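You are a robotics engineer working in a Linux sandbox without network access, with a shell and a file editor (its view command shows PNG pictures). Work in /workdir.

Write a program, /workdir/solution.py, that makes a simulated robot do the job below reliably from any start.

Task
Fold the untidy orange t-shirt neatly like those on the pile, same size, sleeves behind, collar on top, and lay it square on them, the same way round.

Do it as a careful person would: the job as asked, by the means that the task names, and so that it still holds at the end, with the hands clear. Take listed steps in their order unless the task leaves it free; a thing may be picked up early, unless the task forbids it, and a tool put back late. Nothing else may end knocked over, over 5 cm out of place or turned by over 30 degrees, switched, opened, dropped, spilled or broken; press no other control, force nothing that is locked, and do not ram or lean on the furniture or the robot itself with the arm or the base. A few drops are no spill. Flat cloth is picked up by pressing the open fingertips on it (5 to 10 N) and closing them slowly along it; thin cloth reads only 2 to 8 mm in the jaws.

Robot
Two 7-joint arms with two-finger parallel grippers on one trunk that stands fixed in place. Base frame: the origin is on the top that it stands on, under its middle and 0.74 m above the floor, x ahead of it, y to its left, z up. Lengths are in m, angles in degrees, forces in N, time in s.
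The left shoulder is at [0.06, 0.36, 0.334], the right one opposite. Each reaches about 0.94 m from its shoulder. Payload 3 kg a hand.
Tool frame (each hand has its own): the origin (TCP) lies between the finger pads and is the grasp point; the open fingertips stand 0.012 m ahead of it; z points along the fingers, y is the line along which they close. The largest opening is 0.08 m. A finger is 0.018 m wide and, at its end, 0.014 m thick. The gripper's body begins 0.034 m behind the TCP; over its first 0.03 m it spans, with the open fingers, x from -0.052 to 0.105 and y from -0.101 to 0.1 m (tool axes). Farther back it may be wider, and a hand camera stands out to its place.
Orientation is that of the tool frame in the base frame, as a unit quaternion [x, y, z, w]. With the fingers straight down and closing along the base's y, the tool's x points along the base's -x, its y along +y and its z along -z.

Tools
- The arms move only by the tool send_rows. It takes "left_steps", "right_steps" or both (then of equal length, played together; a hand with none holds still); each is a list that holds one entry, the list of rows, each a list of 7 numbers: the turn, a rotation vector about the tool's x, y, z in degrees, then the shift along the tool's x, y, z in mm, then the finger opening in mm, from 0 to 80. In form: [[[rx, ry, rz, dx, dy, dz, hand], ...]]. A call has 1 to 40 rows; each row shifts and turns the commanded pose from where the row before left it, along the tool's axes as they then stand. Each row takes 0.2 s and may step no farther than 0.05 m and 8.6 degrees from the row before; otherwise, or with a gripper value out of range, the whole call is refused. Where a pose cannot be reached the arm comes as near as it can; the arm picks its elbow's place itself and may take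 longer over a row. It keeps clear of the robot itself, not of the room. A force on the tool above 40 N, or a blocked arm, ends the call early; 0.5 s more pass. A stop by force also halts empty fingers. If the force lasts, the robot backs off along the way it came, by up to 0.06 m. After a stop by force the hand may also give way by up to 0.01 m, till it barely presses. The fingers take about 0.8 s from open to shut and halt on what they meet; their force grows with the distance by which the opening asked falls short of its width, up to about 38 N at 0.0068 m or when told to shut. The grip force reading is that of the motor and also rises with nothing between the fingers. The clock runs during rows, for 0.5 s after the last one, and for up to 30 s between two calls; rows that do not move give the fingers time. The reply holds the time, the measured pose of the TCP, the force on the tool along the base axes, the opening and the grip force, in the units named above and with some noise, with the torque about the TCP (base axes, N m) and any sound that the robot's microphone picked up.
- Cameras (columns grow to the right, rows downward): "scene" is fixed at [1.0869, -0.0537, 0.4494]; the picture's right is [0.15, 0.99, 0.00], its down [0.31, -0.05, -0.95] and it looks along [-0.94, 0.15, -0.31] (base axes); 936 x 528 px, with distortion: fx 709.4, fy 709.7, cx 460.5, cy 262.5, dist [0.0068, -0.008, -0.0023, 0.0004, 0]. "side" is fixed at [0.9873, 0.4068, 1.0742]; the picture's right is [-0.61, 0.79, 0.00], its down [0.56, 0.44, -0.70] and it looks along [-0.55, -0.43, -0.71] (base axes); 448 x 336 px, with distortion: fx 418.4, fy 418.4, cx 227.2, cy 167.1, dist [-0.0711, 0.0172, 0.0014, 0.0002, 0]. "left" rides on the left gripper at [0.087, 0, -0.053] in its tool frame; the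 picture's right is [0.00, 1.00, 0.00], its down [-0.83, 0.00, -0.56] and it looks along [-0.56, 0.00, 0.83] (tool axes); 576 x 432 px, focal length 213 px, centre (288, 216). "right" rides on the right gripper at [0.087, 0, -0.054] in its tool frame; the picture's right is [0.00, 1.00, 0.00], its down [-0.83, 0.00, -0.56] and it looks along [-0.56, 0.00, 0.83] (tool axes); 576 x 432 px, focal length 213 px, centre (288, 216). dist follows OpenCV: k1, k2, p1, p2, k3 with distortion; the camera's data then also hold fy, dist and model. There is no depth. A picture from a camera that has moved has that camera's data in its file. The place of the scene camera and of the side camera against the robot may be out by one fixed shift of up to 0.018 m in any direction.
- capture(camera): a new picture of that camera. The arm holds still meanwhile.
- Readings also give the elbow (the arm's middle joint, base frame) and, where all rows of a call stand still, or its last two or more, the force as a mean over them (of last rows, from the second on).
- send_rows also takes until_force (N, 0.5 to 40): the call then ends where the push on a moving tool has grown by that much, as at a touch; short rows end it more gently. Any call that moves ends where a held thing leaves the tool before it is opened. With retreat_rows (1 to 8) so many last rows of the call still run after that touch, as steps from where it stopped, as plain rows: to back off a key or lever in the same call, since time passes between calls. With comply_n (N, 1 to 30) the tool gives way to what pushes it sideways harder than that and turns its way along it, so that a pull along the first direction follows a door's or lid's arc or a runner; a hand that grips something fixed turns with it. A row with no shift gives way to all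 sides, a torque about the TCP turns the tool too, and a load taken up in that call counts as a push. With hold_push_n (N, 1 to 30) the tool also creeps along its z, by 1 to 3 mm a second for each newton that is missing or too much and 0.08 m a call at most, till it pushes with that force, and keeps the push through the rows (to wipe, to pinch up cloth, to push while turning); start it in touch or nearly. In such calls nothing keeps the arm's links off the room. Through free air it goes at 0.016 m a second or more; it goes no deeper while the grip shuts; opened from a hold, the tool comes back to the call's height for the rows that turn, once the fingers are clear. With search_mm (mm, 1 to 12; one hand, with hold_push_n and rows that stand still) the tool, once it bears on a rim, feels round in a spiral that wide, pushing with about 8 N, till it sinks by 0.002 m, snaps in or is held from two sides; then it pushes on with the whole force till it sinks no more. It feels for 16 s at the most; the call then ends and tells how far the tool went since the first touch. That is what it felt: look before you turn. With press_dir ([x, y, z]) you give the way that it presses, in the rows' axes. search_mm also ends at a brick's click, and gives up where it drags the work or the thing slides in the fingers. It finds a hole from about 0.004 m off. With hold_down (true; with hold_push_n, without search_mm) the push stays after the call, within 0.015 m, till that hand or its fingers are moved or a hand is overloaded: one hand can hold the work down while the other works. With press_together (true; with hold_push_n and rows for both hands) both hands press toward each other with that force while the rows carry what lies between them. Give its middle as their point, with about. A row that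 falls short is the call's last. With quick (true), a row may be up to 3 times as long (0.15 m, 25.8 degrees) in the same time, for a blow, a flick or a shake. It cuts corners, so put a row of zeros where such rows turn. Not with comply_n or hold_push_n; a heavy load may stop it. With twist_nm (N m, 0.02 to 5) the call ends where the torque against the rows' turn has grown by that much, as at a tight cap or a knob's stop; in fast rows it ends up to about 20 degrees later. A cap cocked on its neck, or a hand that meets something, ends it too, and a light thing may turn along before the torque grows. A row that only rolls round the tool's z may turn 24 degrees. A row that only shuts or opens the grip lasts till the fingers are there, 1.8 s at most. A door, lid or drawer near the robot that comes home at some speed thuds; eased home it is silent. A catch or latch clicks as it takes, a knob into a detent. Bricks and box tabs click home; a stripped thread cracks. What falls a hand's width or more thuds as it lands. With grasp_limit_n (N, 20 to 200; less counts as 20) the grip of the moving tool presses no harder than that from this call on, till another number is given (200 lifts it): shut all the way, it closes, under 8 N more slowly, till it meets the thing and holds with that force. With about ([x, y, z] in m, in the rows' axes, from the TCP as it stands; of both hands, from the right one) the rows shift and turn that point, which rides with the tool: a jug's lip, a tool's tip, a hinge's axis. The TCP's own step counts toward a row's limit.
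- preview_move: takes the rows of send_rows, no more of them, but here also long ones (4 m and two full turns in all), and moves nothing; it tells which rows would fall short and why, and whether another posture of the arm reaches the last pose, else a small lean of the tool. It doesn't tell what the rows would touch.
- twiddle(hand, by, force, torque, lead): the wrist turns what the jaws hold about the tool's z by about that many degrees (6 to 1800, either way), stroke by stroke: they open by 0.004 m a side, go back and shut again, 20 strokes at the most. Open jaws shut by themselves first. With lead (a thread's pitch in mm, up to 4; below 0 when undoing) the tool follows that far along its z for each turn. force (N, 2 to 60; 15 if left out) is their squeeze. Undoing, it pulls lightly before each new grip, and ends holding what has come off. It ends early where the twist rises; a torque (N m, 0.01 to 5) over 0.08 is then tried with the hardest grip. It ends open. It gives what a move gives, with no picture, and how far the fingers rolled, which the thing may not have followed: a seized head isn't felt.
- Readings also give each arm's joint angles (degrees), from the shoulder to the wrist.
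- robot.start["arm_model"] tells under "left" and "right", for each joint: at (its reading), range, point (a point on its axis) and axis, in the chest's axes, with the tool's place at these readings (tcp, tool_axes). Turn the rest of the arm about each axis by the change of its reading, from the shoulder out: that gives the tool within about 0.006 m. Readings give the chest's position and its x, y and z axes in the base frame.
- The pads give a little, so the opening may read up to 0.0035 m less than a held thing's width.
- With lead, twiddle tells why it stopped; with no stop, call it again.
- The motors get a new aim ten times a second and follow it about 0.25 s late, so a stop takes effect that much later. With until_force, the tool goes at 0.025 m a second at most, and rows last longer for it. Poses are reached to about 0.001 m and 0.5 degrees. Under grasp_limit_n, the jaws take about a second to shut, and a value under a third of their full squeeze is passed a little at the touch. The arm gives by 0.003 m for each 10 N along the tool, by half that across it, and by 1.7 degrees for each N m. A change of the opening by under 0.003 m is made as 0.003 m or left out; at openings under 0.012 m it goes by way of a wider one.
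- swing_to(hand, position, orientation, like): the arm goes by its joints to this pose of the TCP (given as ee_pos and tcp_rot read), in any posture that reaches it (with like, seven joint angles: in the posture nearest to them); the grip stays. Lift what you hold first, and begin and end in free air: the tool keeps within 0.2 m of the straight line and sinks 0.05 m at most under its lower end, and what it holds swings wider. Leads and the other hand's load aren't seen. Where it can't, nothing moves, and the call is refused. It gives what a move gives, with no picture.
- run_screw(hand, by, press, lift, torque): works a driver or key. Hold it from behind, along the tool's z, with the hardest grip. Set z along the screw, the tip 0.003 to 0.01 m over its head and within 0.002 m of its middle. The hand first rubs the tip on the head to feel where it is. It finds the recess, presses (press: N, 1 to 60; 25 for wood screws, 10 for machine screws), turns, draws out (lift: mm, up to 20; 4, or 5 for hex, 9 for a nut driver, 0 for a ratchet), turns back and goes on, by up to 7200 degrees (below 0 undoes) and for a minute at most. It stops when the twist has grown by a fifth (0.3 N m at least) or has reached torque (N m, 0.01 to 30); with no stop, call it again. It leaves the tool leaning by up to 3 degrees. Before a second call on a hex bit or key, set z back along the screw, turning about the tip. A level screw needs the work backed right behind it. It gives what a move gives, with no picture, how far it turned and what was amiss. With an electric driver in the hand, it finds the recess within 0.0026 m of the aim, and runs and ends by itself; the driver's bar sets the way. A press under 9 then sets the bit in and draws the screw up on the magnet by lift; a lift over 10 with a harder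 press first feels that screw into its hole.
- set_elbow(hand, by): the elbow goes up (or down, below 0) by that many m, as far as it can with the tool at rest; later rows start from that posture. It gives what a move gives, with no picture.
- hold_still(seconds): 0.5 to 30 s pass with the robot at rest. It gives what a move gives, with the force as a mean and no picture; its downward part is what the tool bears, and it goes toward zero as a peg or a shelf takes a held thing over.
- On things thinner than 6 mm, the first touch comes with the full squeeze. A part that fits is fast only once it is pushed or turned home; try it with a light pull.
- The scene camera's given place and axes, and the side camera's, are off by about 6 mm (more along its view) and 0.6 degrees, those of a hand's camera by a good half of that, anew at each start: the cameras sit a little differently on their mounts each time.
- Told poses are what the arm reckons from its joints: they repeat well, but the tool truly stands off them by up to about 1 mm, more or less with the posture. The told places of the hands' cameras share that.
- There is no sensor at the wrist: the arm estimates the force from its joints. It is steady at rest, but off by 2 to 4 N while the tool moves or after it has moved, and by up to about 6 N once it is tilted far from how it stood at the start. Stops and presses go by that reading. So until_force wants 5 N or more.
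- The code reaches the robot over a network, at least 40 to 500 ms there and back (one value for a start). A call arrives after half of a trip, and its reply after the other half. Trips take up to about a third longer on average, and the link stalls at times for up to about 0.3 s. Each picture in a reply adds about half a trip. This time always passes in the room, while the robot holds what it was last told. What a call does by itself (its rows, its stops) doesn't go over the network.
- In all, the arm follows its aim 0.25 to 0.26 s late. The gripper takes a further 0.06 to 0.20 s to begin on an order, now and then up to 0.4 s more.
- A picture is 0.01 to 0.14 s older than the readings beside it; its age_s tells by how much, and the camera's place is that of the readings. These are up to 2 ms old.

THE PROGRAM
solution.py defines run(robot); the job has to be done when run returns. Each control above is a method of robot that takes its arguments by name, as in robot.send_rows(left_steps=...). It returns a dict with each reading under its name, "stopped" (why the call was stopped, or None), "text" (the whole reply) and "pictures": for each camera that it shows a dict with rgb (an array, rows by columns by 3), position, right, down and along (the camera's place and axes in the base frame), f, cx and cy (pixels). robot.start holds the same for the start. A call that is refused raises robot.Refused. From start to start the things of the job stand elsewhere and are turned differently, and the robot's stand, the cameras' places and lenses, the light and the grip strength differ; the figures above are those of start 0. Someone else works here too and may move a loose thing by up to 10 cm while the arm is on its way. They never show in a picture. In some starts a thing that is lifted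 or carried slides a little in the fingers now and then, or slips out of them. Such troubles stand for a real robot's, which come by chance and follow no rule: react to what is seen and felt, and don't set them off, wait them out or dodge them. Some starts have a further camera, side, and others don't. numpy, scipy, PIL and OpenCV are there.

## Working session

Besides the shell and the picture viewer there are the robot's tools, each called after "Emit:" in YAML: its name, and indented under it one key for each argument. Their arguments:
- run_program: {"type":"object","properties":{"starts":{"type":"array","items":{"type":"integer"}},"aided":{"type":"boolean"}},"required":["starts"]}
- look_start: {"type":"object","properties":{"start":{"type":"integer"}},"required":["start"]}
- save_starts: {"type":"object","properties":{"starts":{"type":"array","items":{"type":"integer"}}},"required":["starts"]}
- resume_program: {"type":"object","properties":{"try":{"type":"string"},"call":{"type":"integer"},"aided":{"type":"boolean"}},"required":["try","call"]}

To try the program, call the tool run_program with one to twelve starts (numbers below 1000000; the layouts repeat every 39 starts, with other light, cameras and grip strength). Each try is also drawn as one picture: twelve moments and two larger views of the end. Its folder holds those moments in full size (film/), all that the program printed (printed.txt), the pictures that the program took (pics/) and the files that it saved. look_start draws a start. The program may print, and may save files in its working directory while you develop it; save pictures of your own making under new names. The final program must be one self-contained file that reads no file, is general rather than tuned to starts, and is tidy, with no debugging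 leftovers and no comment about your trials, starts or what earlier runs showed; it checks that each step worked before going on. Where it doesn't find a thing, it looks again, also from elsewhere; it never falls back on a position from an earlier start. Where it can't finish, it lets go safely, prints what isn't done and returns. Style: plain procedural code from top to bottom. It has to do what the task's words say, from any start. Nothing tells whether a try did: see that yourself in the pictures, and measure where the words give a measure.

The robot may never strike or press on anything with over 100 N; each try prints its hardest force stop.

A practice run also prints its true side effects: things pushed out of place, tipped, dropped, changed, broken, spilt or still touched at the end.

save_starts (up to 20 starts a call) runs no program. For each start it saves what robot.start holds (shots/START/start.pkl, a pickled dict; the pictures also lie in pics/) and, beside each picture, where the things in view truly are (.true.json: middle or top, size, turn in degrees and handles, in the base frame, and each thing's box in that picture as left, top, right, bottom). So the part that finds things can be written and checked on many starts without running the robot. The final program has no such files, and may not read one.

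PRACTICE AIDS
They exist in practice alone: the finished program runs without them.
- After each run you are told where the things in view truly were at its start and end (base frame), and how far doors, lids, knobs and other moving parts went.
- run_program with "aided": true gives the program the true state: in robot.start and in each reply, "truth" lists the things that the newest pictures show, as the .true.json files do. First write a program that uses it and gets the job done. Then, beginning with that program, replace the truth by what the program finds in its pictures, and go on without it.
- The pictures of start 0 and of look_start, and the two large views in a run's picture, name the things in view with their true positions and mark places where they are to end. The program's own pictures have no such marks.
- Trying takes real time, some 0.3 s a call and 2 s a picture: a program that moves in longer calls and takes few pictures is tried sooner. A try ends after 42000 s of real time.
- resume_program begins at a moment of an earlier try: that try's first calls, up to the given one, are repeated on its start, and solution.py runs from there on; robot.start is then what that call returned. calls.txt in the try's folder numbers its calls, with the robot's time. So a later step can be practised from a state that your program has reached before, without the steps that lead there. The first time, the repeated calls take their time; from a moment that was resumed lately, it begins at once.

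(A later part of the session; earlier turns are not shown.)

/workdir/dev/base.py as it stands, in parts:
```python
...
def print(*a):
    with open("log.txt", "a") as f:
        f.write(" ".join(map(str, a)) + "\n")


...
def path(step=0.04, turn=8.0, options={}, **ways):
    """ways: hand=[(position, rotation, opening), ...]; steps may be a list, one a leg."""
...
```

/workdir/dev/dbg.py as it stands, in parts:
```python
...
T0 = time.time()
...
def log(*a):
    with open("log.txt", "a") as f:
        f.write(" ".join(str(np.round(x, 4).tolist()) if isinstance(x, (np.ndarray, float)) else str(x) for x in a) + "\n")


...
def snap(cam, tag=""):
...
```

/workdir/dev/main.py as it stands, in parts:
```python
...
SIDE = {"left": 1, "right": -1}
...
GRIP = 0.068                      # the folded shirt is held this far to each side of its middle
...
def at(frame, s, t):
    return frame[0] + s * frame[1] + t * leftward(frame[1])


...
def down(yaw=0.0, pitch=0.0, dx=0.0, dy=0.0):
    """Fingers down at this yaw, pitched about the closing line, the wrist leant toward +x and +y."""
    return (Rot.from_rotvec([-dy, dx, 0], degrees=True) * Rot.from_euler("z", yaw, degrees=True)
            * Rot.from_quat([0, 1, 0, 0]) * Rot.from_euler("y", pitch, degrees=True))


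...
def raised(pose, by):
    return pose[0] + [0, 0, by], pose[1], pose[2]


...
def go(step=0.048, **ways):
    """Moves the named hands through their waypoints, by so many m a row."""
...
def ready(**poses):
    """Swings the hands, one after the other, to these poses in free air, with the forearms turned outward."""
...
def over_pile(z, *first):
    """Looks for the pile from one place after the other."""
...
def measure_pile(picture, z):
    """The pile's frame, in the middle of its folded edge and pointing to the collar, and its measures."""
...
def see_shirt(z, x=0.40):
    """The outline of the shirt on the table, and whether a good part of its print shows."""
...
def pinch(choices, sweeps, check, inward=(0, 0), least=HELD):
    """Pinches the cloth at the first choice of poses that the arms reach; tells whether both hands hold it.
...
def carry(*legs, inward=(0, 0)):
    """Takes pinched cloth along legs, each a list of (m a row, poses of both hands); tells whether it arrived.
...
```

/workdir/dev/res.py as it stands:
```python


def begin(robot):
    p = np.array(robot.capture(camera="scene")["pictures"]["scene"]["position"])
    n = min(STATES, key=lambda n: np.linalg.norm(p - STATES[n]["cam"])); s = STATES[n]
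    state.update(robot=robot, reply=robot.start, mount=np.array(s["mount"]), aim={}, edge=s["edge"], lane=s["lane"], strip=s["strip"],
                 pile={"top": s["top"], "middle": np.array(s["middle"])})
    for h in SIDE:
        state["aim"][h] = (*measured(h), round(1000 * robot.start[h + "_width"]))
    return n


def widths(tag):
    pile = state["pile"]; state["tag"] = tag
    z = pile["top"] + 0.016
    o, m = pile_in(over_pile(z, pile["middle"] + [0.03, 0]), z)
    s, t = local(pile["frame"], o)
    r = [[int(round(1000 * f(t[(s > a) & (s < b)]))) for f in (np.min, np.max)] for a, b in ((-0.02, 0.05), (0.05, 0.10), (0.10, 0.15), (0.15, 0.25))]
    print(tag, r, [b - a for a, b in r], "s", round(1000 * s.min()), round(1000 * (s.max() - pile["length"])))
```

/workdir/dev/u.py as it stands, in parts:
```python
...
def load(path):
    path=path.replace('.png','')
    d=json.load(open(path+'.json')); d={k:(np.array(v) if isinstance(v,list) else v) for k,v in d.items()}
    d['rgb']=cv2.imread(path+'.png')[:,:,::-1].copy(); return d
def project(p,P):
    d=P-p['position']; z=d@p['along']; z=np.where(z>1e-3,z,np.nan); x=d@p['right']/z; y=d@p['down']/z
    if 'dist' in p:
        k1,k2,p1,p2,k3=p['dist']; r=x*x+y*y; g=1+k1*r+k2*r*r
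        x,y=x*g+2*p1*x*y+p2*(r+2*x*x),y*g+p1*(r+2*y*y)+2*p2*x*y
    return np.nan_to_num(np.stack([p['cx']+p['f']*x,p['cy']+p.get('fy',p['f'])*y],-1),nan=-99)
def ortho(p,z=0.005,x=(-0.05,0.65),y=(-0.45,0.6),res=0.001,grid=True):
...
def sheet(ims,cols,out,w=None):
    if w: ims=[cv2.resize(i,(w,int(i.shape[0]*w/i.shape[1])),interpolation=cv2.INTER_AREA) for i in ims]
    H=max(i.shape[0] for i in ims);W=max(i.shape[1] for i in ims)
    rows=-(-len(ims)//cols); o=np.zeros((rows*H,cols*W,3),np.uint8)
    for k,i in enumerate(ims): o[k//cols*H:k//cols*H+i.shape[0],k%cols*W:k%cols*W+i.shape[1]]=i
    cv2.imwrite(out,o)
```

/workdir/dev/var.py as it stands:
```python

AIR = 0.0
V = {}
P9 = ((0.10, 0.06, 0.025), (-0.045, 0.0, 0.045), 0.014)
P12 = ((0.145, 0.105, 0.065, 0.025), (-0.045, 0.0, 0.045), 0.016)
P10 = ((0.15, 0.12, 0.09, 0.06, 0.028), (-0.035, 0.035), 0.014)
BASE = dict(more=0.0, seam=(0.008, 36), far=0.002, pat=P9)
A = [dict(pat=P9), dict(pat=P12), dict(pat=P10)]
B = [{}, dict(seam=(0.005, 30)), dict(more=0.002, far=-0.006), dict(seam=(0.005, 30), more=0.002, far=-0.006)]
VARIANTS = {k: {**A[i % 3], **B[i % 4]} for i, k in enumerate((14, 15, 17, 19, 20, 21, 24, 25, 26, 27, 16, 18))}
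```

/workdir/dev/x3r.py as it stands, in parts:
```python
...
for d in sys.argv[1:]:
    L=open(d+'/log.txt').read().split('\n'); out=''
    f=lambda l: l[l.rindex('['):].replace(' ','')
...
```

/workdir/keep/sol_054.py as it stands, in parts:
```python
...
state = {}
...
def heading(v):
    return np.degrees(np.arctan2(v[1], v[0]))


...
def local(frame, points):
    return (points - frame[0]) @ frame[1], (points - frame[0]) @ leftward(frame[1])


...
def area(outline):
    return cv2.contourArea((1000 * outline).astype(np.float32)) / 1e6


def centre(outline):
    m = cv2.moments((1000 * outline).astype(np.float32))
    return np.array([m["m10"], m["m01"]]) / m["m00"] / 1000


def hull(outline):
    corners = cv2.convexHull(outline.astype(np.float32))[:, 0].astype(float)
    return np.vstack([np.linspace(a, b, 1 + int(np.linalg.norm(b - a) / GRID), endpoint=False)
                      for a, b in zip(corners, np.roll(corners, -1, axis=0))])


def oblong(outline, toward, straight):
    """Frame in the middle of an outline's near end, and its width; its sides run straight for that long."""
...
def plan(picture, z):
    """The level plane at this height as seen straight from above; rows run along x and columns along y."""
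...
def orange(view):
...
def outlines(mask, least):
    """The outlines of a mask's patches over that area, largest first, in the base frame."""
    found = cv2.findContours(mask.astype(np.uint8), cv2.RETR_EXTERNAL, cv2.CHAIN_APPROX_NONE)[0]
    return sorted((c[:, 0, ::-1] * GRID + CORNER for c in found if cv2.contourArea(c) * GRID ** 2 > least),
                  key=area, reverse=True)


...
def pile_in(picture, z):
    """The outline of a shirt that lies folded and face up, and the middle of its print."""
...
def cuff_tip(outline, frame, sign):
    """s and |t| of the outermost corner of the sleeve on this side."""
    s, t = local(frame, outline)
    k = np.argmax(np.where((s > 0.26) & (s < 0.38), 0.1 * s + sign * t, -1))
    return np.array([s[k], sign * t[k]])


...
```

View /workdir/v/a.png

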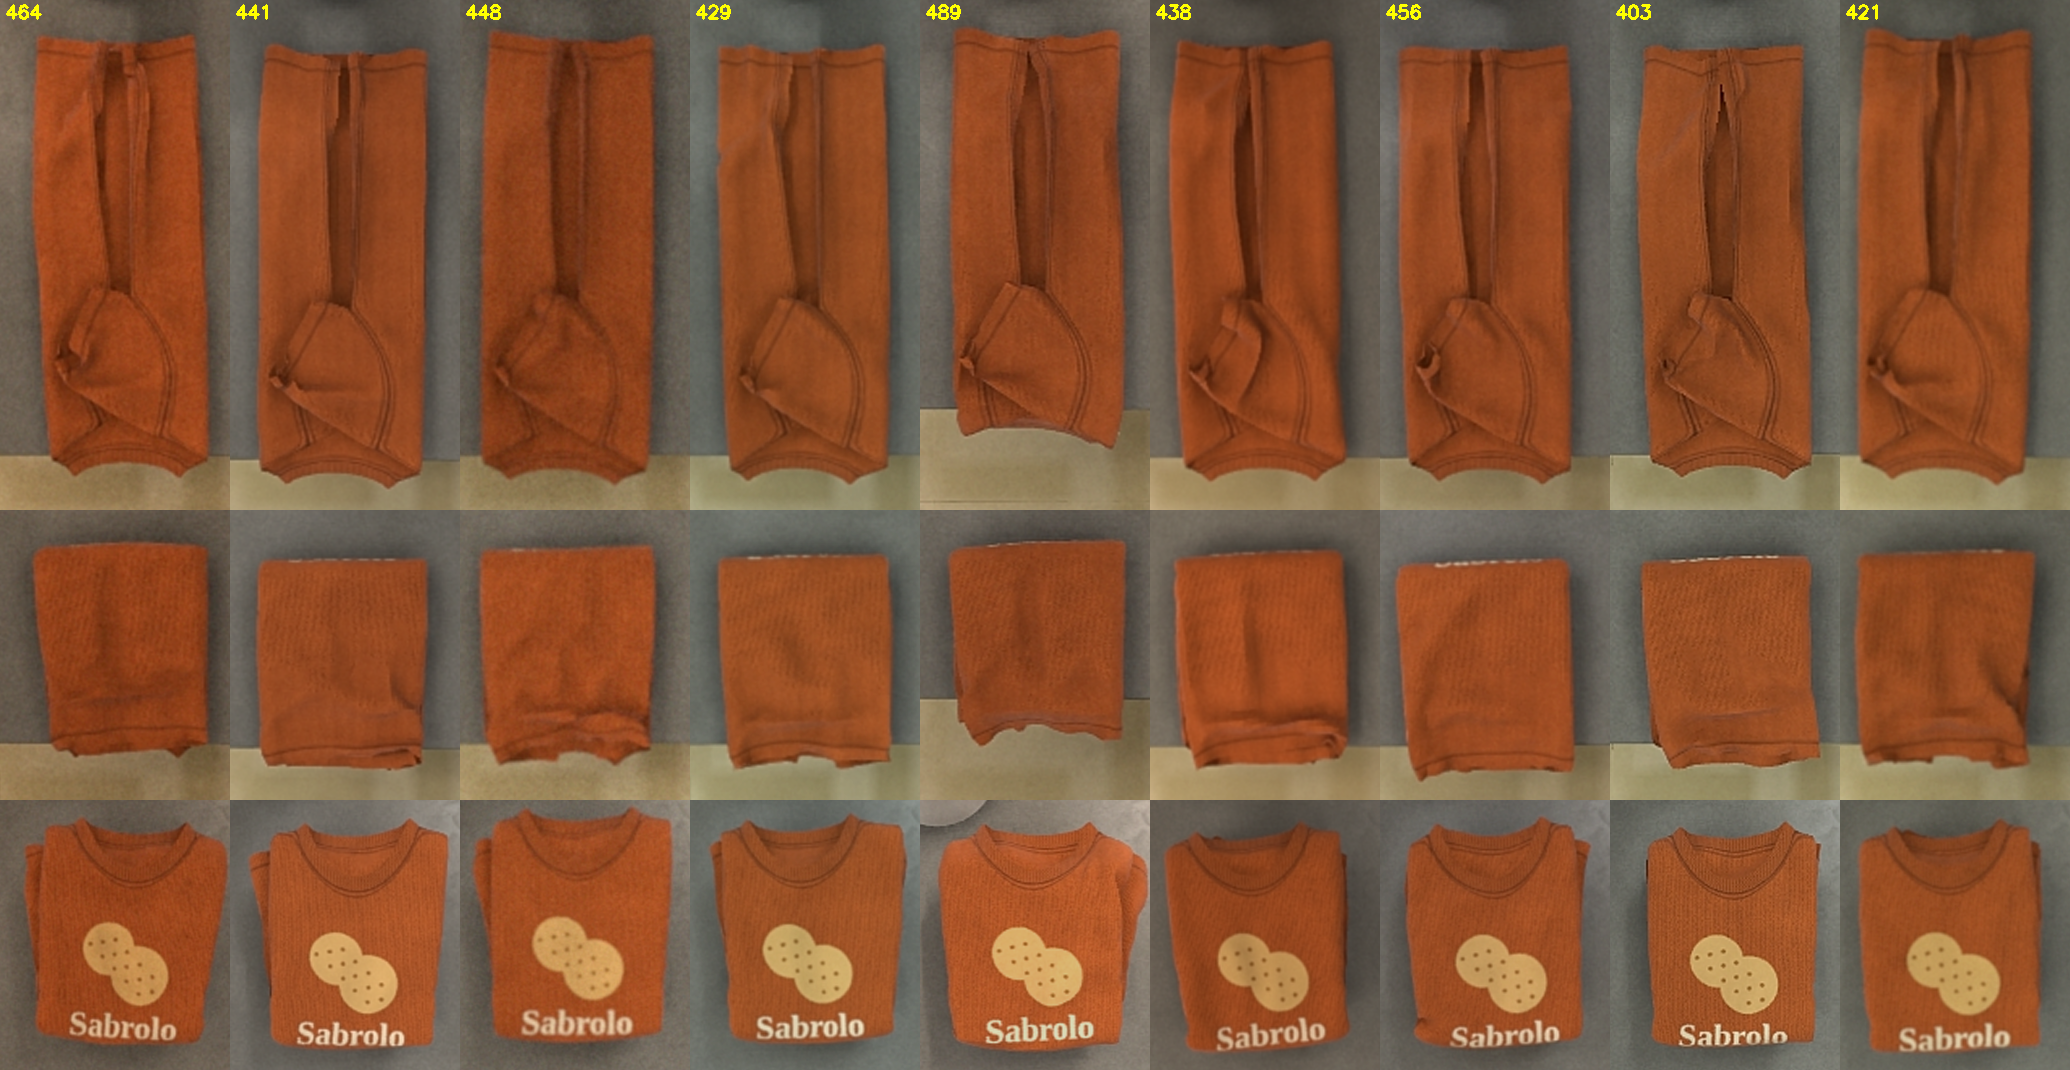

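```bash
cd /workdir; cat > dev/skew.py <<'E'
import sys,glob,cv2,numpy as np,importlib.util,pickle
sys.path.insert(0,'dev'); from u import *
spec=importlib.util.spec_from_file_location('S','keep/sol_054.py'); S=importlib.util.module_from_spec(spec); spec.loader.exec_module(S)
S.state['mount']=np.zeros(6)
def shirt(p,z):
    v=S.plan(p,z); f=S.outlines(S.orange(v),0.025)
    return min(f,key=lambda c:np.linalg.norm(S.centre(c)-[0.3,0]))
out=[]
for d in sys.argv[1:]:
  try:
    fs=sorted(glob.glob(d+'/*_left.png')); A=[load(f) for f in fs]
    P=[p for p in A[5:] if abs(p['position'][2]-0.42)<0.01 and p['position'][1]<0.1 and p['position'][0]>0.38]
    strip=[p for p in P if p['position'][0]<0.41][-1]
    o1=shirt(strip,0.006); f1,w1=S.oblong(o1,[1,0],0.34); s,t=S.local(f1,o1)
    m=(s<0.03)&(np.abs(t)<0.07); hemslant=np.degrees(np.polyfit(t[m],s[m],1)[0])
    o2=shirt(P[-1],0.014); f2,w2=S.oblong(o2,[1,0],0.14); s,t=S.local(f2,o2)
    m=(s<0.03)&(np.abs(t)<0.07); slant=np.degrees(np.polyfit(t[m],s[m],1)[0])
    o3,mk=S.pile_in(A[-1],0.075); o0,m0=S.pile_in(A[1] if S.pile_in(A[1],0.052) else A[2],0.052)
    fp,wp=S.oblong(S.hull(o0),S.centre(o0)-m0,0.17); s,t=S.local(fp,o3); t=-t
    tips=[np.argmax(np.where((g*t>0.025)&(g*t<0.075),s,-1)) for g in (-1,1)]
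    c=t[tips].mean(); far=(s>0.14)
    m=(s<0.03)&(np.abs(t)<0.06); endslant=np.degrees(np.polyfit(t[m],s[m],1)[0])
    out.append(dict(d=d[5:],L=int(d[-3:])%39,minus=1000*(c-t[far].min()),plus=1000*(t[far].max()-c),c=1000*c,slant=slant,turn=S.heading(f2[1])-S.heading(f1[1]),head=S.heading(f2[1]),
       hemslant=hemslant,endslant=endslant,x=1000*f2[0][0],w2=1000*w2,near=S.centre(o0)[0]<0.3,tipslant=1000*(s[tips[1]]-s[tips[0]]),W=1000*np.ptp(t)))
  except Exception as e: print(d,e)
pickle.dump(out,open('v/skew.pk','wb'))
for d in out: d['skew']=d['minus']-d['plus']
keys=['skew','minus','plus','c','slant','turn','head','hemslant','endslant','x','w2','tipslant','W']
for near in (False,True):
    M=np.array([[d[k] for k in keys] for d in out if d['near']==near])
    if len(M)<2: continue
    print('near',near,len(M))
    for k,mu,sd,r,r2 in zip(keys,M.mean(0),M.std(0),np.corrcoef(M.T)[0],np.corrcoef(M.T)[-1]): print('  %9s %7.1f %5.1f  r(skew) %5.2f  r(W) %5.2f'%(k,mu,sd,r,r2))
    print(np.sort(M[:,0]).round().astype(int).tolist())
E
python3 dev/skew.py $(ls -d keep/04[5-9]/* keep/050/* keep/054/* | grep -v /411)
```

```text
near False 68
       skew    -8.0  14.2  r(skew)  1.00  r(W)  0.31
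      minus    90.0   8.6  r(skew)  0.93  r(W)  0.63
       plus    98.1   6.8  r(skew) -0.89  r(W)  0.15
          c    -3.8   8.2  r(skew)  0.91  r(W)  0.29
      slant    -0.4   1.6  r(skew)  0.02  r(W) -0.26
       turn     0.5   1.2  r(skew) -0.09  r(W) -0.22
       head    -0.2   3.4  r(skew) -0.18  r(W) -0.29
   hemslant     0.9   2.4  r(skew) -0.51  r(W) -0.09
   endslant     2.5   3.3  r(skew)  0.10  r(W) -0.19
          x   333.7   7.2  r(skew) -0.02  r(W) -0.38
         w2   173.6   4.8  r(skew)  0.16  r(W)  0.43
   tipslant     5.9   4.3  r(skew) -0.55  r(W) -0.30
          W   188.3   6.3  r(skew)  0.31  r(W)  1.00
[-34, -32, -31, -30, -30, -28, -28, -27, -22, -22, -22, -21, -19, -19, -19, -18, -18, -17, -17, -16, -16, -15, -15, -14, -14, -14, -14, -13, -12, -11, -11, -10, -10, -9, -9, -9, -9, -9, -8, -8, -8, -7, -6, -6, -5, -3, -3, -2, -1, -1, 0, 2, 2, 3, 3, 4, 4, 8, 10, 10, 13, 15, 18, 18, 20, 20, 22, 25]
near True 15
       skew     5.7  12.9  r(skew)  1.00  r(W)  0.32
      minus    99.3   9.1  r(skew)  0.87  r(W)  0.73
       plus    93.5   6.6  r(skew) -0.74  r(W)  0.39
          c     5.2   7.5  r(skew)  0.90  r(W)  0.41
      slant    -0.1   3.0  r(skew) -0.24  r(W) -0.30
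       turn     0.6   2.1  r(skew) -0.42  r(W) -0.35
       head     0.1   2.7  r(skew) -0.51  r(W) -0.49
   hemslant     0.6   2.2  r(skew) -0.06  r(W) -0.05
   endslant     1.7   3.1  r(skew) -0.18  r(W) -0.31
          x   325.5  11.0  r(skew) -0.23  r(W) -0.61
         w2   175.8   7.1  r(skew)  0.31  r(W)  0.58
   tipslant     2.0   5.2  r(skew) -0.71  r(W) -0.53
          W   193.5   9.1  r(skew)  0.32  r(W)  1.00
[-15, -14, -3, -2, 1, 2, 3, 4, 5, 5, 7, 11, 22, 30, 31]
```

```bash
cd /workdir; cat > dev/skew2.py <<'E'
import sys,glob,cv2,numpy as np,importlib.util,pickle
sys.path.insert(0,'dev'); from u import *
spec=importlib.util.spec_from_file_location('S','keep/sol_054.py'); S=importlib.util.module_from_spec(spec); spec.loader.exec_module(S)
S.state['mount']=np.zeros(6)
def shirt(p,z):
    v=S.plan(p,z); f=S.outlines(S.orange(v),0.025)
    return min(f,key=lambda c:np.linalg.norm(S.centre(c)-[0.3,0]))
def tips(s,t,mid=0):
    k=[np.argmax(np.where((g*(t-mid)>0.03)&(g*(t-mid)<0.072),s,-1)) for g in (-1,1)]
    return t[k].mean(), s[k[1]]-s[k[0]]
out=[]
for d in sys.argv[1:]:
  try:
    fs=sorted(glob.glob(d+'/*_left.png')); A=[load(f) for f in fs]
    P=[p for p in A[5:] if abs(p['position'][2]-0.42)<0.01 and p['position'][1]<0.1 and p['position'][0]>0.38]
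    Q=[p for p in P if p['position'][0]<0.41]; O=[shirt(p,0.004) for p in Q]; ar=[S.area(o) for o in O]
    flat=[o for o,a in zip(O,ar) if a>0.135][-1]
    f0,w0=S.oblong(flat,[1,0],0.21); s,t=S.local(f0,flat); r={}
    m=(s<0.03)&(np.abs(t)<0.13); r['f_hem']=np.degrees(np.polyfit(t[m],s[m],1)[0])
    r['f_c'],r['f_tip']=np.array(tips(s,t))*1000
    cl,cr=[S.cuff_tip(flat,f0,g) for g in (1,-1)]; r['f_cuff']=1000*(cl[0]-cr[0])
    o1=shirt(Q[-1],0.006); f1,w1=S.oblong(o1,[1,0],0.34); s,t=S.local(f1,o1)
    m=(s<0.03)&(np.abs(t)<0.07); r['s_hem']=np.degrees(np.polyfit(t[m],s[m],1)[0])
    e=[np.median(s[(s<0.03)&(g*t>0.05)&(g*t<0.072)]) for g in (-1,1)]; r['s_hem2']=1000*(e[1]-e[0])
    c1,tp=tips(s,t); r['s_c']=1000*c1; r['s_tip']=1000*tp
    mid=lambda a,b:500*(t[(s>a)&(s<b)].min()+t[(s>a)&(s<b)].max())
    r['s_m0'],r['s_m1'],r['s_m2']=mid(0.01,0.05),mid(0.19,0.24),mid(0.33,0.39); r['banana']=r['s_m0']+r['s_m2']-2*r['s_m1']
    sm=(s>0.33)&(s<0.39); smin,splus=c1-t[sm].min(),t[sm].max()-c1
    r['s_turn']=S.heading(f1[1])-S.heading(f0[1]); r['s_w']=1000*w1
    o2=shirt(P[-1],0.014); f2,w2=S.oblong(o2,[1,0],0.14); s,t=S.local(f2,o2)
    m=(s<0.03)&(np.abs(t)<0.07); r['p_slant']=np.degrees(np.polyfit(t[m],s[m],1)[0]); r['p_turn']=S.heading(f2[1])-S.heading(f1[1]); r['p_slant1']=r['p_slant']-r['p_turn']
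    r['p_far']=mid(0.15,0.19); r['p_x']=1000*f2[0][0]; r['head']=S.heading(f2[1]); r['p_aside']=1000*S.local(f1,f2[0])[1]
    o3,mk=S.pile_in(A[-1],0.075); o0,m0=S.pile_in(A[1] if S.pile_in(A[1],0.052) else A[2],0.052)
    fp,wp=S.oblong(S.hull(o0),S.centre(o0)-m0,0.17); s,t=S.local(fp,o3); t=-t
    c,tp=tips(s,t); far=(s>0.14)
    r['minus']=1000*(c-t[far].min()-smin); r['plus']=1000*(t[far].max()-c-splus); r['sc']=r['minus']-r['plus']; r['gain']=r['minus']+r['plus']; r['c']=1000*c; r['e_tip']=1000*tp
    out.append((d[5:],S.centre(o0)[0]<0.3,r))
  except Exception as e: print(d,e)
pickle.dump(out,open('v/skew2.pk','wb'))
E
cat > dev/skew3.py <<'E'
import pickle,numpy as np
out=pickle.load(open('/workdir/v/skew2.pk','rb')); keys=list(out[0][2])
for near in (False,True):
    M=np.array([[r[k] for k in keys] for d,n,r in out if n==near])
    if len(M)<3: continue
    C=np.corrcoef(M.T); print('near',near,len(M))
    for i,k in enumerate(keys): print('  %9s %7.1f %5.1f  r(sc) %5.2f r(c) %5.2f r(gain) %5.2f'%(k,M[:,i].mean(),M[:,i].std(),C[keys.index('sc'),i],C[keys.index('c'),i],C[keys.index('gain'),i]))
    o=np.argsort(M[:,keys.index('sc')]); print([(int(M[i,keys.index('sc')]),int(M[i,keys.index('gain')])) for i in o])
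E
python3 dev/skew2.py $(ls -d keep/04[5-9]/* keep/050/* keep/054/* | grep -v /411); python3 dev/skew3.py
```

```text
keep/048/250 list index out of range
keep/048/294 list index out of range
keep/049/289 list index out of range
keep/050/406 list index out of range
keep/054/450 list index out of range
near False 68
      f_hem     1.2   0.8  r(sc) -0.20 r(c) -0.16 r(gain)  0.11
        f_c    -3.6   3.0  r(sc) -0.05 r(c)  0.04 r(gain) -0.10
      f_tip     4.5   2.6  r(sc) -0.17 r(c) -0.06 r(gain)  0.06
     f_cuff     4.9   5.4  r(sc) -0.00 r(c) -0.08 r(gain)  0.12
      s_hem     0.9   2.4  r(sc) -0.32 r(c) -0.43 r(gain) -0.10
     s_hem2     1.9   5.0  r(sc) -0.31 r(c) -0.46 r(gain) -0.07
        s_c    -2.4   4.3  r(sc) -0.19 r(c)  0.27 r(gain)  0.01
      s_tip     4.0   2.6  r(sc) -0.33 r(c) -0.28 r(gain) -0.18
       s_m0     0.6   1.6  r(sc) -0.10 r(c) -0.09 r(gain) -0.12
       s_m1    -0.3   0.4  r(sc)  0.04 r(c) -0.24 r(gain)  0.12
       s_m2    -0.0   0.8  r(sc) -0.01 r(c)  0.09 r(gain) -0.10
     banana     1.2   2.2  r(sc) -0.09 r(c)  0.07 r(gain) -0.17
     s_turn     0.7   1.1  r(sc) -0.28 r(c) -0.39 r(gain) -0.16
        s_w   170.9   4.7  r(sc)  0.18 r(c)  0.10 r(gain) -0.26
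    p_slant    -0.4   1.6  r(sc) -0.02 r(c)  0.08 r(gain) -0.24
     p_turn     0.5   1.2  r(sc) -0.15 r(c)  0.00 r(gain) -0.29
   p_slant1    -0.8   1.1  r(sc)  0.14 r(c)  0.12 r(gain) -0.03
      p_far     0.5   2.0  r(sc)  0.06 r(c)  0.03 r(gain)  0.31
        p_x   333.7   7.2  r(sc) -0.06 r(c)  0.02 r(gain) -0.10
       head    -0.2   3.4  r(sc) -0.30 r(c) -0.15 r(gain) -0.09
    p_aside    -1.0   2.1  r(sc) -0.17 r(c) -0.31 r(gain)  0.04
      minus     7.2   8.4  r(sc)  0.94 r(c)  0.75 r(gain)  0.67
       plus    10.5   6.2  r(sc) -0.89 r(c) -0.70 r(gain)  0.10
         sc    -3.3  13.4  r(sc)  1.00 r(c)  0.80 r(gain)  0.38
       gain    17.6   6.2  r(sc)  0.38 r(c)  0.31 r(gain)  1.00
          c    -3.8   8.2  r(sc)  0.80 r(c)  1.00 r(gain)  0.31
      e_tip     5.9   4.3  r(sc) -0.61 r(c) -0.72 r(gain) -0.26
[(-32, 19), (-26, 20), (-26, 25), (-25, 18), (-23, 16), (-21, 19), (-20, 15), (-19, 13), (-19, 15), (-19, 26), (-17, 15), (-14, 17), (-14, 16), (-14, 18), (-14, 22), (-12, 8), (-12, 11), (-11, 13), (-11, 9), (-10, 16), (-10, 14), (-10, 13), (-10, 17), (-9, 11), (-9, 8), (-9, 17), (-8, 8), (-7, 12), (-7, 11), (-5, 20), (-5, 11), (-4, 11), (-4, 12), (-4, 29), (-3, 11), (-2, 20), (-2, 15), (-2, 19), (-1, 21), (0, 19), (0, 13), (0, 11), (1, 13), (1, 14), (1, 21), (1, 11), (2, 22), (2, 14), (2, 20), (3, 11), (3, 19), (4, 12), (6, 11), (7, 7), (8, 19), (9, 19), (11, 17), (11, 15), (12, 17), (12, 27), (13, 19), (15, 26), (18, 27), (19, 30), (22, 37), (23, 26), (25, 32), (25, 25)]
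near True 10
      f_hem     2.1   1.0  r(sc) -0.63 r(c) -0.61 r(gain) -0.16
        f_c     1.7   7.8  r(sc) -0.24 r(c)  0.06 r(gain)  0.78
      f_tip    10.2   2.4  r(sc) -0.25 r(c) -0.03 r(gain)  0.35
     f_cuff    -0.9   9.3  r(sc) -0.19 r(c) -0.47 r(gain) -0.28
      s_hem     0.2   1.9  r(sc) -0.10 r(c) -0.05 r(gain)  0.20
     s_hem2     0.9   3.4  r(sc) -0.24 r(c) -0.20 r(gain)  0.33
        s_c    -0.4   2.1  r(sc) -0.00 r(c)  0.26 r(gain)  0.20
      s_tip     9.8   4.1  r(sc) -0.23 r(c) -0.09 r(gain)  0.21
       s_m0     0.3   1.3  r(sc) -0.63 r(c) -0.44 r(gain)  0.07
       s_m1    -0.2   0.5  r(sc)  0.19 r(c)  0.51 r(gain)  0.19
       s_m2    -0.0   0.9  r(sc)  0.37 r(c)  0.04 r(gain) -0.03
     banana     0.6   1.9  r(sc) -0.37 r(c) -0.56 r(gain) -0.07
     s_turn     0.1   1.0  r(sc) -0.02 r(c) -0.06 r(gain) -0.28
        s_w   174.4   5.4  r(sc)  0.12 r(c)  0.21 r(gain) -0.04
    p_slant    -0.3   2.0  r(sc) -0.32 r(c) -0.38 r(gain) -0.65
     p_turn     0.6   1.8  r(sc) -0.65 r(c) -0.58 r(gain) -0.70
   p_slant1    -0.8   1.7  r(sc)  0.30 r(c)  0.16 r(gain) -0.04
      p_far    -0.3   3.1  r(sc)  0.67 r(c)  0.59 r(gain)  0.66
        p_x   320.9   8.7  r(sc) -0.09 r(c) -0.18 r(gain) -0.23
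       head    -0.6   2.4  r(sc) -0.71 r(c) -0.61 r(gain) -0.49
    p_aside    -1.1   2.2  r(sc)  0.35 r(c)  0.17 r(gain)  0.58
      minus    14.5   9.4  r(sc)  0.91 r(c)  0.91 r(gain)  0.62
       plus     7.6   7.7  r(sc) -0.87 r(c) -0.64 r(gain)  0.27
         sc     6.9  15.2  r(sc)  1.00 r(c)  0.88 r(gain)  0.25
       gain    22.1   7.9  r(sc)  0.25 r(c)  0.46 r(gain)  1.00
          c     4.9   8.7  r(sc)  0.88 r(c)  1.00 r(gain)  0.46
      e_tip     2.0   5.8  r(sc) -0.78 r(c) -0.88 r(gain) -0.73
[(-16, 37), (-14, 12), (-1, 17), (0, 12), (2, 21), (10, 18), (10, 16), (18, 24), (26, 25), (32, 33)]
```

```bash
cd /workdir; cat > dev/probe6.py <<'E'


def stack():
    top = state["pile"]["top"]
    state["pile"] = measure_pile(over_pile(top, state["pile"]["middle"] + [0.03, 0]), top)
    outline = see_shirt(0.014, 0.42)[0]
    frame, width = oblong(outline, [1, 0], 0.14)
    a, inset, opening = heading(frame[1]), X["inset"], X["opening"]
    choices = [{h: tips(at(frame, inset, sign * GRIP), X["z"], down(a - sign * 90, sign - 6 - more, X["lean"]), opening)
                for h, sign in SIDE.items()} for more in (0, 4, 8)]
    ready(**{h: raised(pose, 0.06) for h, pose in choices[0].items()})
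    print("pinched", pinch(choices, dict.fromkeys(SIDE, X["sweep"] * frame[1]) if X["sweep"] else {}, False), [state["reply"][h + "_width"] for h in SIDE])
    for c in ("left", "right"): snap(c, "shut")
    lay(frame)


def lay(frame):
    pile = state["pile"]
    outward, top, half = -pile["frame"][1], pile["top"], GRIP + X["tension"]
    held = local(frame, state["aim"]["left"][0][:2])[0] if not X["sweep"] else X["held"]
    lean, shift = (50, 0) if pile["middle"][0] > 0.3 else (65, -0.010)
    back, end, pitch = 0.214 + shift, 0.009 + held + shift, X["pitch"]

    def over(s, z, tilt, share):
        return {h: (np.array([*at(pile["frame"], s, -sign * half), top + z]),
                    down(heading(outward) - sign * 90, pitch[h] * share, *(tilt * outward)), 0) for h, sign in SIDE.items()}

    lifted = {h: (np.array([*at(frame, 0.03, sign * GRIP), 0.08]), state["aim"][h][1], 0) for h, sign in SIDE.items()}
    hung = {h: (np.array([*at(frame, 0.10, 0.04 + sign * half), top + 0.265]), down(heading(frame[1]) - sign * 90, pitch[h] / 2), 0)
            for h, sign in SIDE.items()}
    carry([(0.02, lifted)], [(0.03, hung)]); snap("scene", "hung")
    carry([(0.035, over(0.065, 0.265, 30, 0.7)), (0.03, over(back, 0.255, lean, 0.7))]); snap("scene", "above")
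    print("widths", [state["reply"][h + "_width"] for h in SIDE])
    path = over(back, 0.204 - held, lean, 0.7), over((back + end) / 2 - 0.012, 0.124, lean / 2 + 15, 0.85), over(end, 0.04, 30, 1)
    go(step=[0.015], **{h: [poses[h] for poses in path[:1]] for h in SIDE}); snap("scene", "touch")
    go(step=[0.02, 0.02], **{h: [poses[h] for poses in path[1:]] for h in SIDE})
    path = over(end, 0.04, 30, 1), over(end - 0.025, 0.06, 30, 1), over(end - 0.03, 0.145, 30, 1)
    go(step=0.015, **{h: [(*poses[h][:2], 36) for poses in path] for h in SIDE})
    go(right=[([0.45, 0.0, 0.28], down(45, 10), 80)])


X = dict(inset=0.012, opening=40, z=0.002, lean=-5, sweep=0, tension=0.002, held=0.012, pitch={"left": -8, "right": -32})

def run(robot):
    n = begin(robot); print(n, X)
    stack(); widths("prepat")
    print("real", time.time() - T0)
E
cat > dev/p6.sh <<'E'
#!/bin/bash
cd /workdir; cat dev/main.py dev/dbg.py dev/dbg2.py dev/var.py dev/states.py dev/res.py dev/probe6.py > solution.py; echo "X.update($1)" >> solution.py; python3 -m py_compile solution.py
E
cat > dev/v6.py <<'E'
import sys; sys.path.insert(0,'dev'); from u import *
ims=[]
for r in sys.argv[1:]:
    d=glob.glob('runs/%s_*'%r)[0]; e=load(glob.glob(d+'/s*prepat_left.png')[0]); x,y=e['position'][0]-0.03,e['position'][1]
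    for n in ('shut_left','shut_right'):
        im=cv2.imread(glob.glob(d+'/s*%s.png'%n)[0]); ims.append(cv2.resize(im[200:400,188:388],(330,330),interpolation=cv2.INTER_CUBIC))
    for n,c in (('hung',(0.43,y*0+0.02,0.22)),('above',(x-0.11,y,0.2)),('touch',(x-0.11,y,0.15))):
        p=load(glob.glob(d+'/s*%s_scene.png'%n)[0]); u,v=project(p,np.array(c)); R=int(p['f']*0.16/((np.array(c)-p['position'])@p['along']))
        ims.append(cv2.resize(cv2.getRectSubPix(np.ascontiguousarray(p['rgb'][:,:,::-1]),(2*R,2*R),(float(u),float(v))),(330,330),interpolation=cv2.INTER_CUBIC))
    im=ortho(e,0.075,(x-0.14,x+0.14),(y-0.14,y+0.14),0.00085,False); cv2.putText(im,r,(5,18),0,0.6,(0,255,255),2); ims.append(im)
sheet(ims,6,'v/a.png')
E
chmod +x dev/p6.sh; dev/p6.sh "sweep=1, inset=0.010, opening=40, held=0.014"
```

```text
(no output)
```

Emit:
resume_program:
  try: "054_start464"
  call: 74

```text
start 464: the program ran to its end; ended at 167 s after 29 calls; force stops 0; side effects: none; picture: runs/058_start464/film.png
truly, at the start (base frame, m): orange t-shirt middle [0.22, -0.003, 0.006], its own corners (two of the hem, then the upper outer ends) [[0.205, -0.063, 0.013], [0.115, 0.246, 0.013], [0.201, -0.024, 0.017], [0.302, -0.006, 0.021]], the middle of its top edge [0.189, -0.187, 0.002], 61% lying open; folded orange t-shirt middle [0.323, 0.432, 0.052], turned 90.0 degrees; folded orange t-shirt middle [0.31, 0.433, 0.031], turned 91.0 degrees; folded orange t-shirt middle [0.319, 0.43, 0.01], turned 89.0 degrees
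truly, at the end (base frame, m): orange t-shirt middle [0.324, 0.434, 0.077], its own corners (two of the hem, then the upper outer ends) [[0.239, 0.373, 0.066], [0.226, 0.481, 0.068], [0.289, 0.386, 0.08], [0.282, 0.484, 0.081]], the middle of its top edge [0.215, 0.434, 0.064], 26% lying open; folded orange t-shirt middle [0.323, 0.432, 0.052], turned 90.0 degrees; folded orange t-shirt middle [0.31, 0.433, 0.031], turned 91.0 degrees; folded orange t-shirt middle [0.319, 0.43, 0.01], turned 89.0 degrees
464 {'inset': 0.01, 'opening': 40, 'z': 0.002, 'lean': -5, 'sweep': 1, 'tension': 0.002, 'held': 0.014, 'pitch': {'left': -8, 'right': -32}}
pinched True [0.0084, 0.0051]
widths [0.0081, 0.0046]
prepat [[-86, 86], [-87, 89], [-96, 92], [-100, 93]] [172, 176, 188, 193] s 4 10
real 559.613406419754
```

```bash
cd /workdir; dev/p6.sh ""
```

```text
(no output)
```

Emit:
resume_program:
  try: "054_start464"
  call: 74

```text
start 464: the program ran to its end; ended at 165 s after 29 calls; force stops 0; side effects: none; picture: runs/059_start464/film.png
truly, at the start (base frame, m): orange t-shirt middle [0.22, -0.003, 0.006], its own corners (two of the hem, then the upper outer ends) [[0.205, -0.063, 0.013], [0.115, 0.246, 0.013], [0.201, -0.024, 0.017], [0.302, -0.006, 0.021]], the middle of its top edge [0.189, -0.187, 0.002], 61% lying open; folded orange t-shirt middle [0.323, 0.432, 0.052], turned 90.0 degrees; folded orange t-shirt middle [0.31, 0.433, 0.031], turned 91.0 degrees; folded orange t-shirt middle [0.319, 0.43, 0.01], turned 89.0 degrees
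truly, at the end (base frame, m): orange t-shirt middle [0.332, 0.438, 0.076], its own corners (two of the hem, then the upper outer ends) [[0.234, 0.391, 0.074], [0.235, 0.457, 0.075], [0.3, 0.388, 0.071], [0.304, 0.49, 0.075]], the middle of its top edge [0.218, 0.439, 0.065], 27% lying open; folded orange t-shirt middle [0.323, 0.432, 0.052], turned 90.0 degrees; folded orange t-shirt middle [0.31, 0.433, 0.031], turned 91.0 degrees; folded orange t-shirt middle [0.319, 0.43, 0.01], turned 89.0 degrees
464 {'inset': 0.012, 'opening': 40, 'z': 0.002, 'lean': -5, 'sweep': 0, 'tension': 0.002, 'held': 0.012, 'pitch': {'left': -8, 'right': -32}}
pinched True [0.0073, 0.0057]
widths [0.0065, 0.0054]
prepat [[-89, 83], [-93, 84], [-98, 84], [-101, 94]] [172, 177, 182, 195] s -3 4
real 600.7291476726532
```

```bash
cd /workdir; python3 dev/v6.py 058 059
```

```text
(no output)
```

View /workdir/v/a.png

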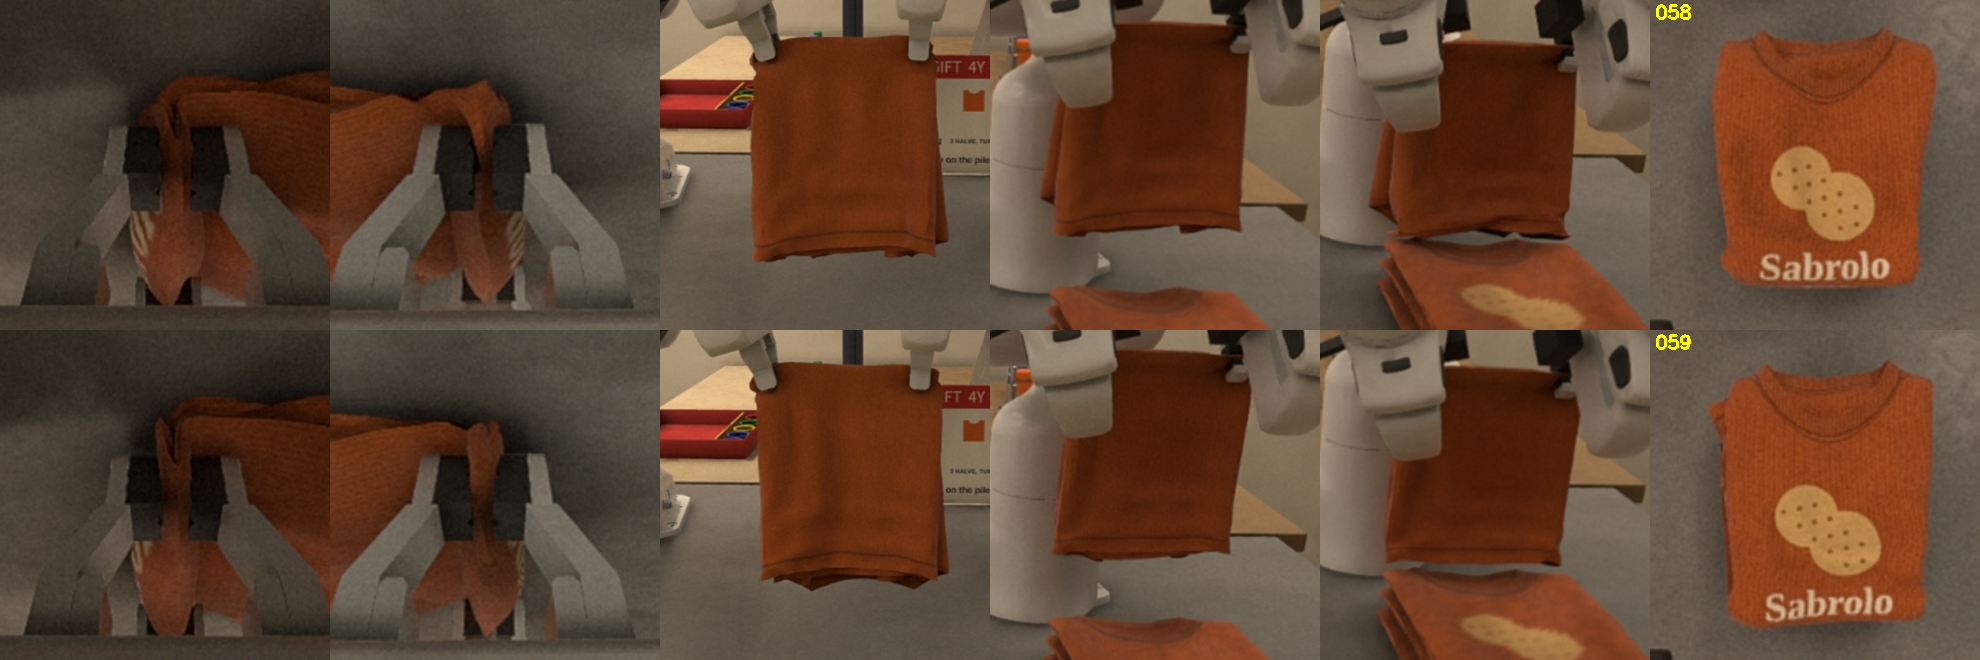

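```bash
cd /workdir; cat > dev/v7.py <<'E'
import sys; sys.path.insert(0,'dev'); from u import *
import re
ims=[]
for r in sys.argv[1:]:
    d=glob.glob('runs/%s_*'%r)[0]; L=open(d+'/log.txt').read().split('\n'); ov=[i for i,l in enumerate(L) if l.startswith('# over')]
    for n,i in (('hung',ov[1]),('above',ov[2])):
        a,b=[np.array(eval(re.search(r'\[.*?\]',L[i+k]).group())) for k in (1,2)]; m=(a+b)/2; u=(a-b)/np.linalg.norm(a-b); u[2]=0
        p=load(glob.glob(d+'/s*%s_scene.png'%n)[0]); dx=0.012 if n=='hung' else -0.01
        T,Z=np.meshgrid(np.arange(-0.13,0.13,0.0006),np.arange(0.03,-0.25,-0.0006))
        uv=project(p,m+[dx,0,0]+T[...,None]*u+Z[...,None]*[0,0,1]).astype(np.float32)-0.5
        im=cv2.remap(p['rgb'],uv[...,0],uv[...,1],cv2.INTER_CUBIC)[:,:,::-1].copy()
        for t in (-0.085,0,0.085): x=int((t+0.13)/0.0006); im[::6,x]=(255,255,0)
        cv2.putText(im,r+n,(5,18),0,0.6,(0,255,255),2); ims.append(im)
sheet(ims,4,'v/b.png')
E
python3 dev/v7.py 058 059
```

```text
(no output)
```

View /workdir/v/b.png

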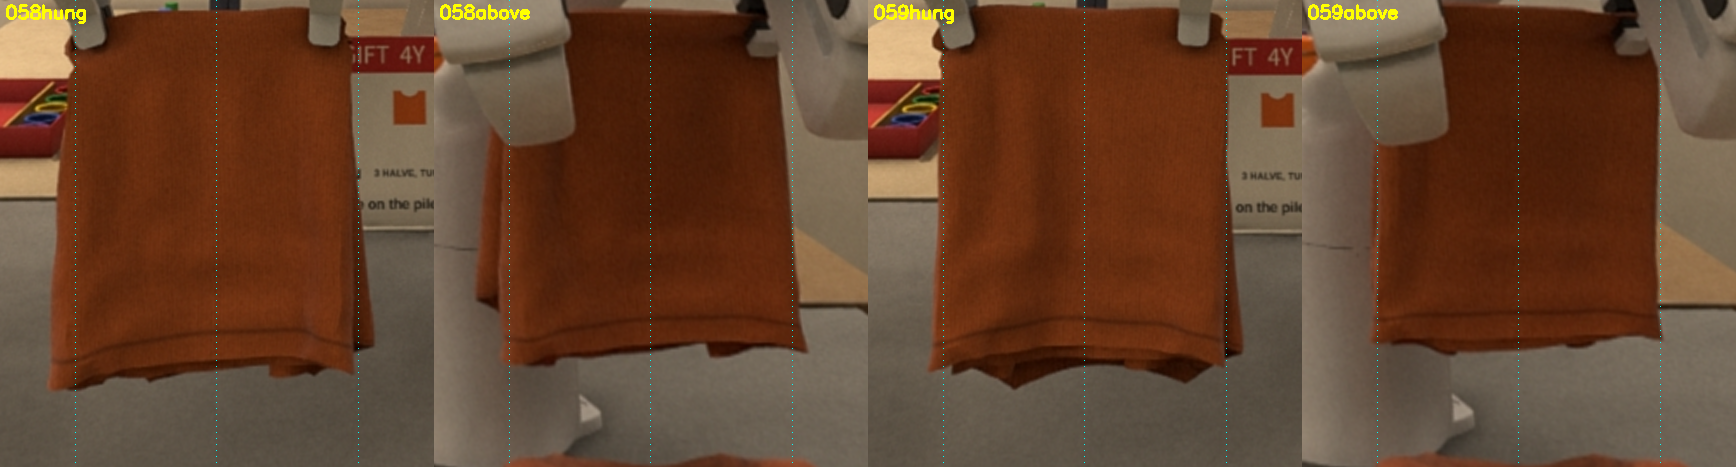

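```bash
cd /workdir
python3 - <<'E'
s=open('dev/probe6.py').read()
s=s.replace('over((back + end) / 2 - 0.012, 0.124, lean / 2 + 15, 0.85)','over((back + end) / 2 - X["midx"], X["midz"], lean / 2 + 15, 0.85)')
s=s.replace('over(back, 0.204 - held, lean, 0.7)','over(back, X["touch"] - held, lean, 0.7)')
s=s.replace('go(step=[0.02, 0.02]','go(step=X["speed"]')
s=s.replace('X = dict(','X = dict(midx=0.012, midz=0.124, touch=0.204, speed=0.02, ')
open('dev/probe6.py','w').write(s)
E
dev/p6.sh "midz=0.148, touch=0.212"
```

```text
(no output)
```

Emit:
resume_program:
  try: "054_start464"
  call: 74

```text
start 464: the program ran to its end; ended at 166 s after 29 calls; force stops 0; side effects: none; picture: runs/060_start464/film.png
truly, at the start (base frame, m): orange t-shirt middle [0.22, -0.003, 0.006], its own corners (two of the hem, then the upper outer ends) [[0.205, -0.063, 0.013], [0.115, 0.246, 0.013], [0.201, -0.024, 0.017], [0.302, -0.006, 0.021]], the middle of its top edge [0.189, -0.187, 0.002], 61% lying open; folded orange t-shirt middle [0.323, 0.432, 0.052], turned 90.0 degrees; folded orange t-shirt middle [0.31, 0.433, 0.031], turned 91.0 degrees; folded orange t-shirt middle [0.319, 0.43, 0.01], turned 89.0 degrees
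truly, at the end (base frame, m): orange t-shirt middle [0.329, 0.435, 0.075], its own corners (two of the hem, then the upper outer ends) [[0.234, 0.361, 0.068], [0.24, 0.463, 0.078], [0.29, 0.392, 0.068], [0.299, 0.493, 0.076]], the middle of its top edge [0.213, 0.442, 0.064], 28% lying open; folded orange t-shirt middle [0.323, 0.432, 0.052], turned 90.0 degrees; folded orange t-shirt middle [0.31, 0.433, 0.031], turned 91.0 degrees; folded orange t-shirt middle [0.319, 0.43, 0.01], turned 89.0 degrees
464 {'midx': 0.012, 'midz': 0.148, 'touch': 0.212, 'speed': 0.02, 'inset': 0.012, 'opening': 40, 'z': 0.002, 'lean': -5, 'sweep': 0, 'tension': 0.002, 'held': 0.012, 'pitch': {'left': -8, 'right': -32}}
pinched True [0.007, 0.0057]
widths [0.0065, 0.0051]
prepat [[-87, 84], [-93, 90], [-101, 99], [-103, 104]] [171, 183, 200, 207] s 0 10
real 694.9301414489746
```

```bash
cd /workdir; dev/p6.sh "pitch={'left': -8, 'right': -16}"
```

```text
(no output)
```

Emit:
resume_program:
  try: "054_start464"
  call: 74

```text
start 464: the program crashed; ended at 169 s after 26 calls; force stops 0; side effects: none; picture: runs/061_start464/film.png
truly, at the start (base frame, m): orange t-shirt middle [0.22, -0.003, 0.006], its own corners (two of the hem, then the upper outer ends) [[0.205, -0.063, 0.013], [0.115, 0.246, 0.013], [0.201, -0.024, 0.017], [0.302, -0.006, 0.021]], the middle of its top edge [0.189, -0.187, 0.002], 61% lying open; folded orange t-shirt middle [0.323, 0.432, 0.052], turned 90.0 degrees; folded orange t-shirt middle [0.31, 0.433, 0.031], turned 91.0 degrees; folded orange t-shirt middle [0.319, 0.43, 0.01], turned 89.0 degrees
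truly, at the end (base frame, m): orange t-shirt middle [0.416, 0.024, 0.028], its own corners (two of the hem, then the upper outer ends) [[0.47, -0.072, 0.003], [0.47, 0.063, 0.001], [0.465, -0.018, 0.005], [0.425, 0.066, 0.015]], the middle of its top edge [0.404, 0.01, 0.002], 21% lying open; folded orange t-shirt middle [0.323, 0.432, 0.052], turned 90.0 degrees; folded orange t-shirt middle [0.31, 0.433, 0.031], turned 91.0 degrees; folded orange t-shirt middle [0.319, 0.43, 0.01], turned 89.0 degrees
464 {'midx': 0.012, 'midz': 0.124, 'touch': 0.204, 'speed': 0.02, 'inset': 0.012, 'opening': 40, 'z': 0.002, 'lean': -5, 'sweep': 0, 'tension': 0.002, 'held': 0.012, 'pitch': {'left': -8, 'right': -16}}
pinched True [0.007, 0.0062]
Laying the cloth back: a pose is out of reach
widths [0.0275, 0.0281]
Traceback (most recent call last):
  File "solution.py", line 942, in run
    stack(); widths("prepat")
    ~~~~~^^
  File "solution.py", line 910, in stack
    lay(frame)
    ~~~^^^^^^^
  File "solution.py", line 932, in lay
    go(step=X["speed"], **{h: [poses[h] for poses in path[1:]] for h in SIDE})
    ~~^^^^^^^^^^^^^^^^^^^^^^^^^^^^^^^^^^^^^^^^^^^^^^^^^^^^^^^^^^^^^^^^^^^^^^^^
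  File "solution.py", line 184, in go
    raise Trouble(reply["stopped"] or "a pose is out of reach")
<run_path>.Trouble: a pose is out of reach
```

```bash
cd /workdir; dev/p6.sh "tension=-0.003"
```

```text
(no output)
```

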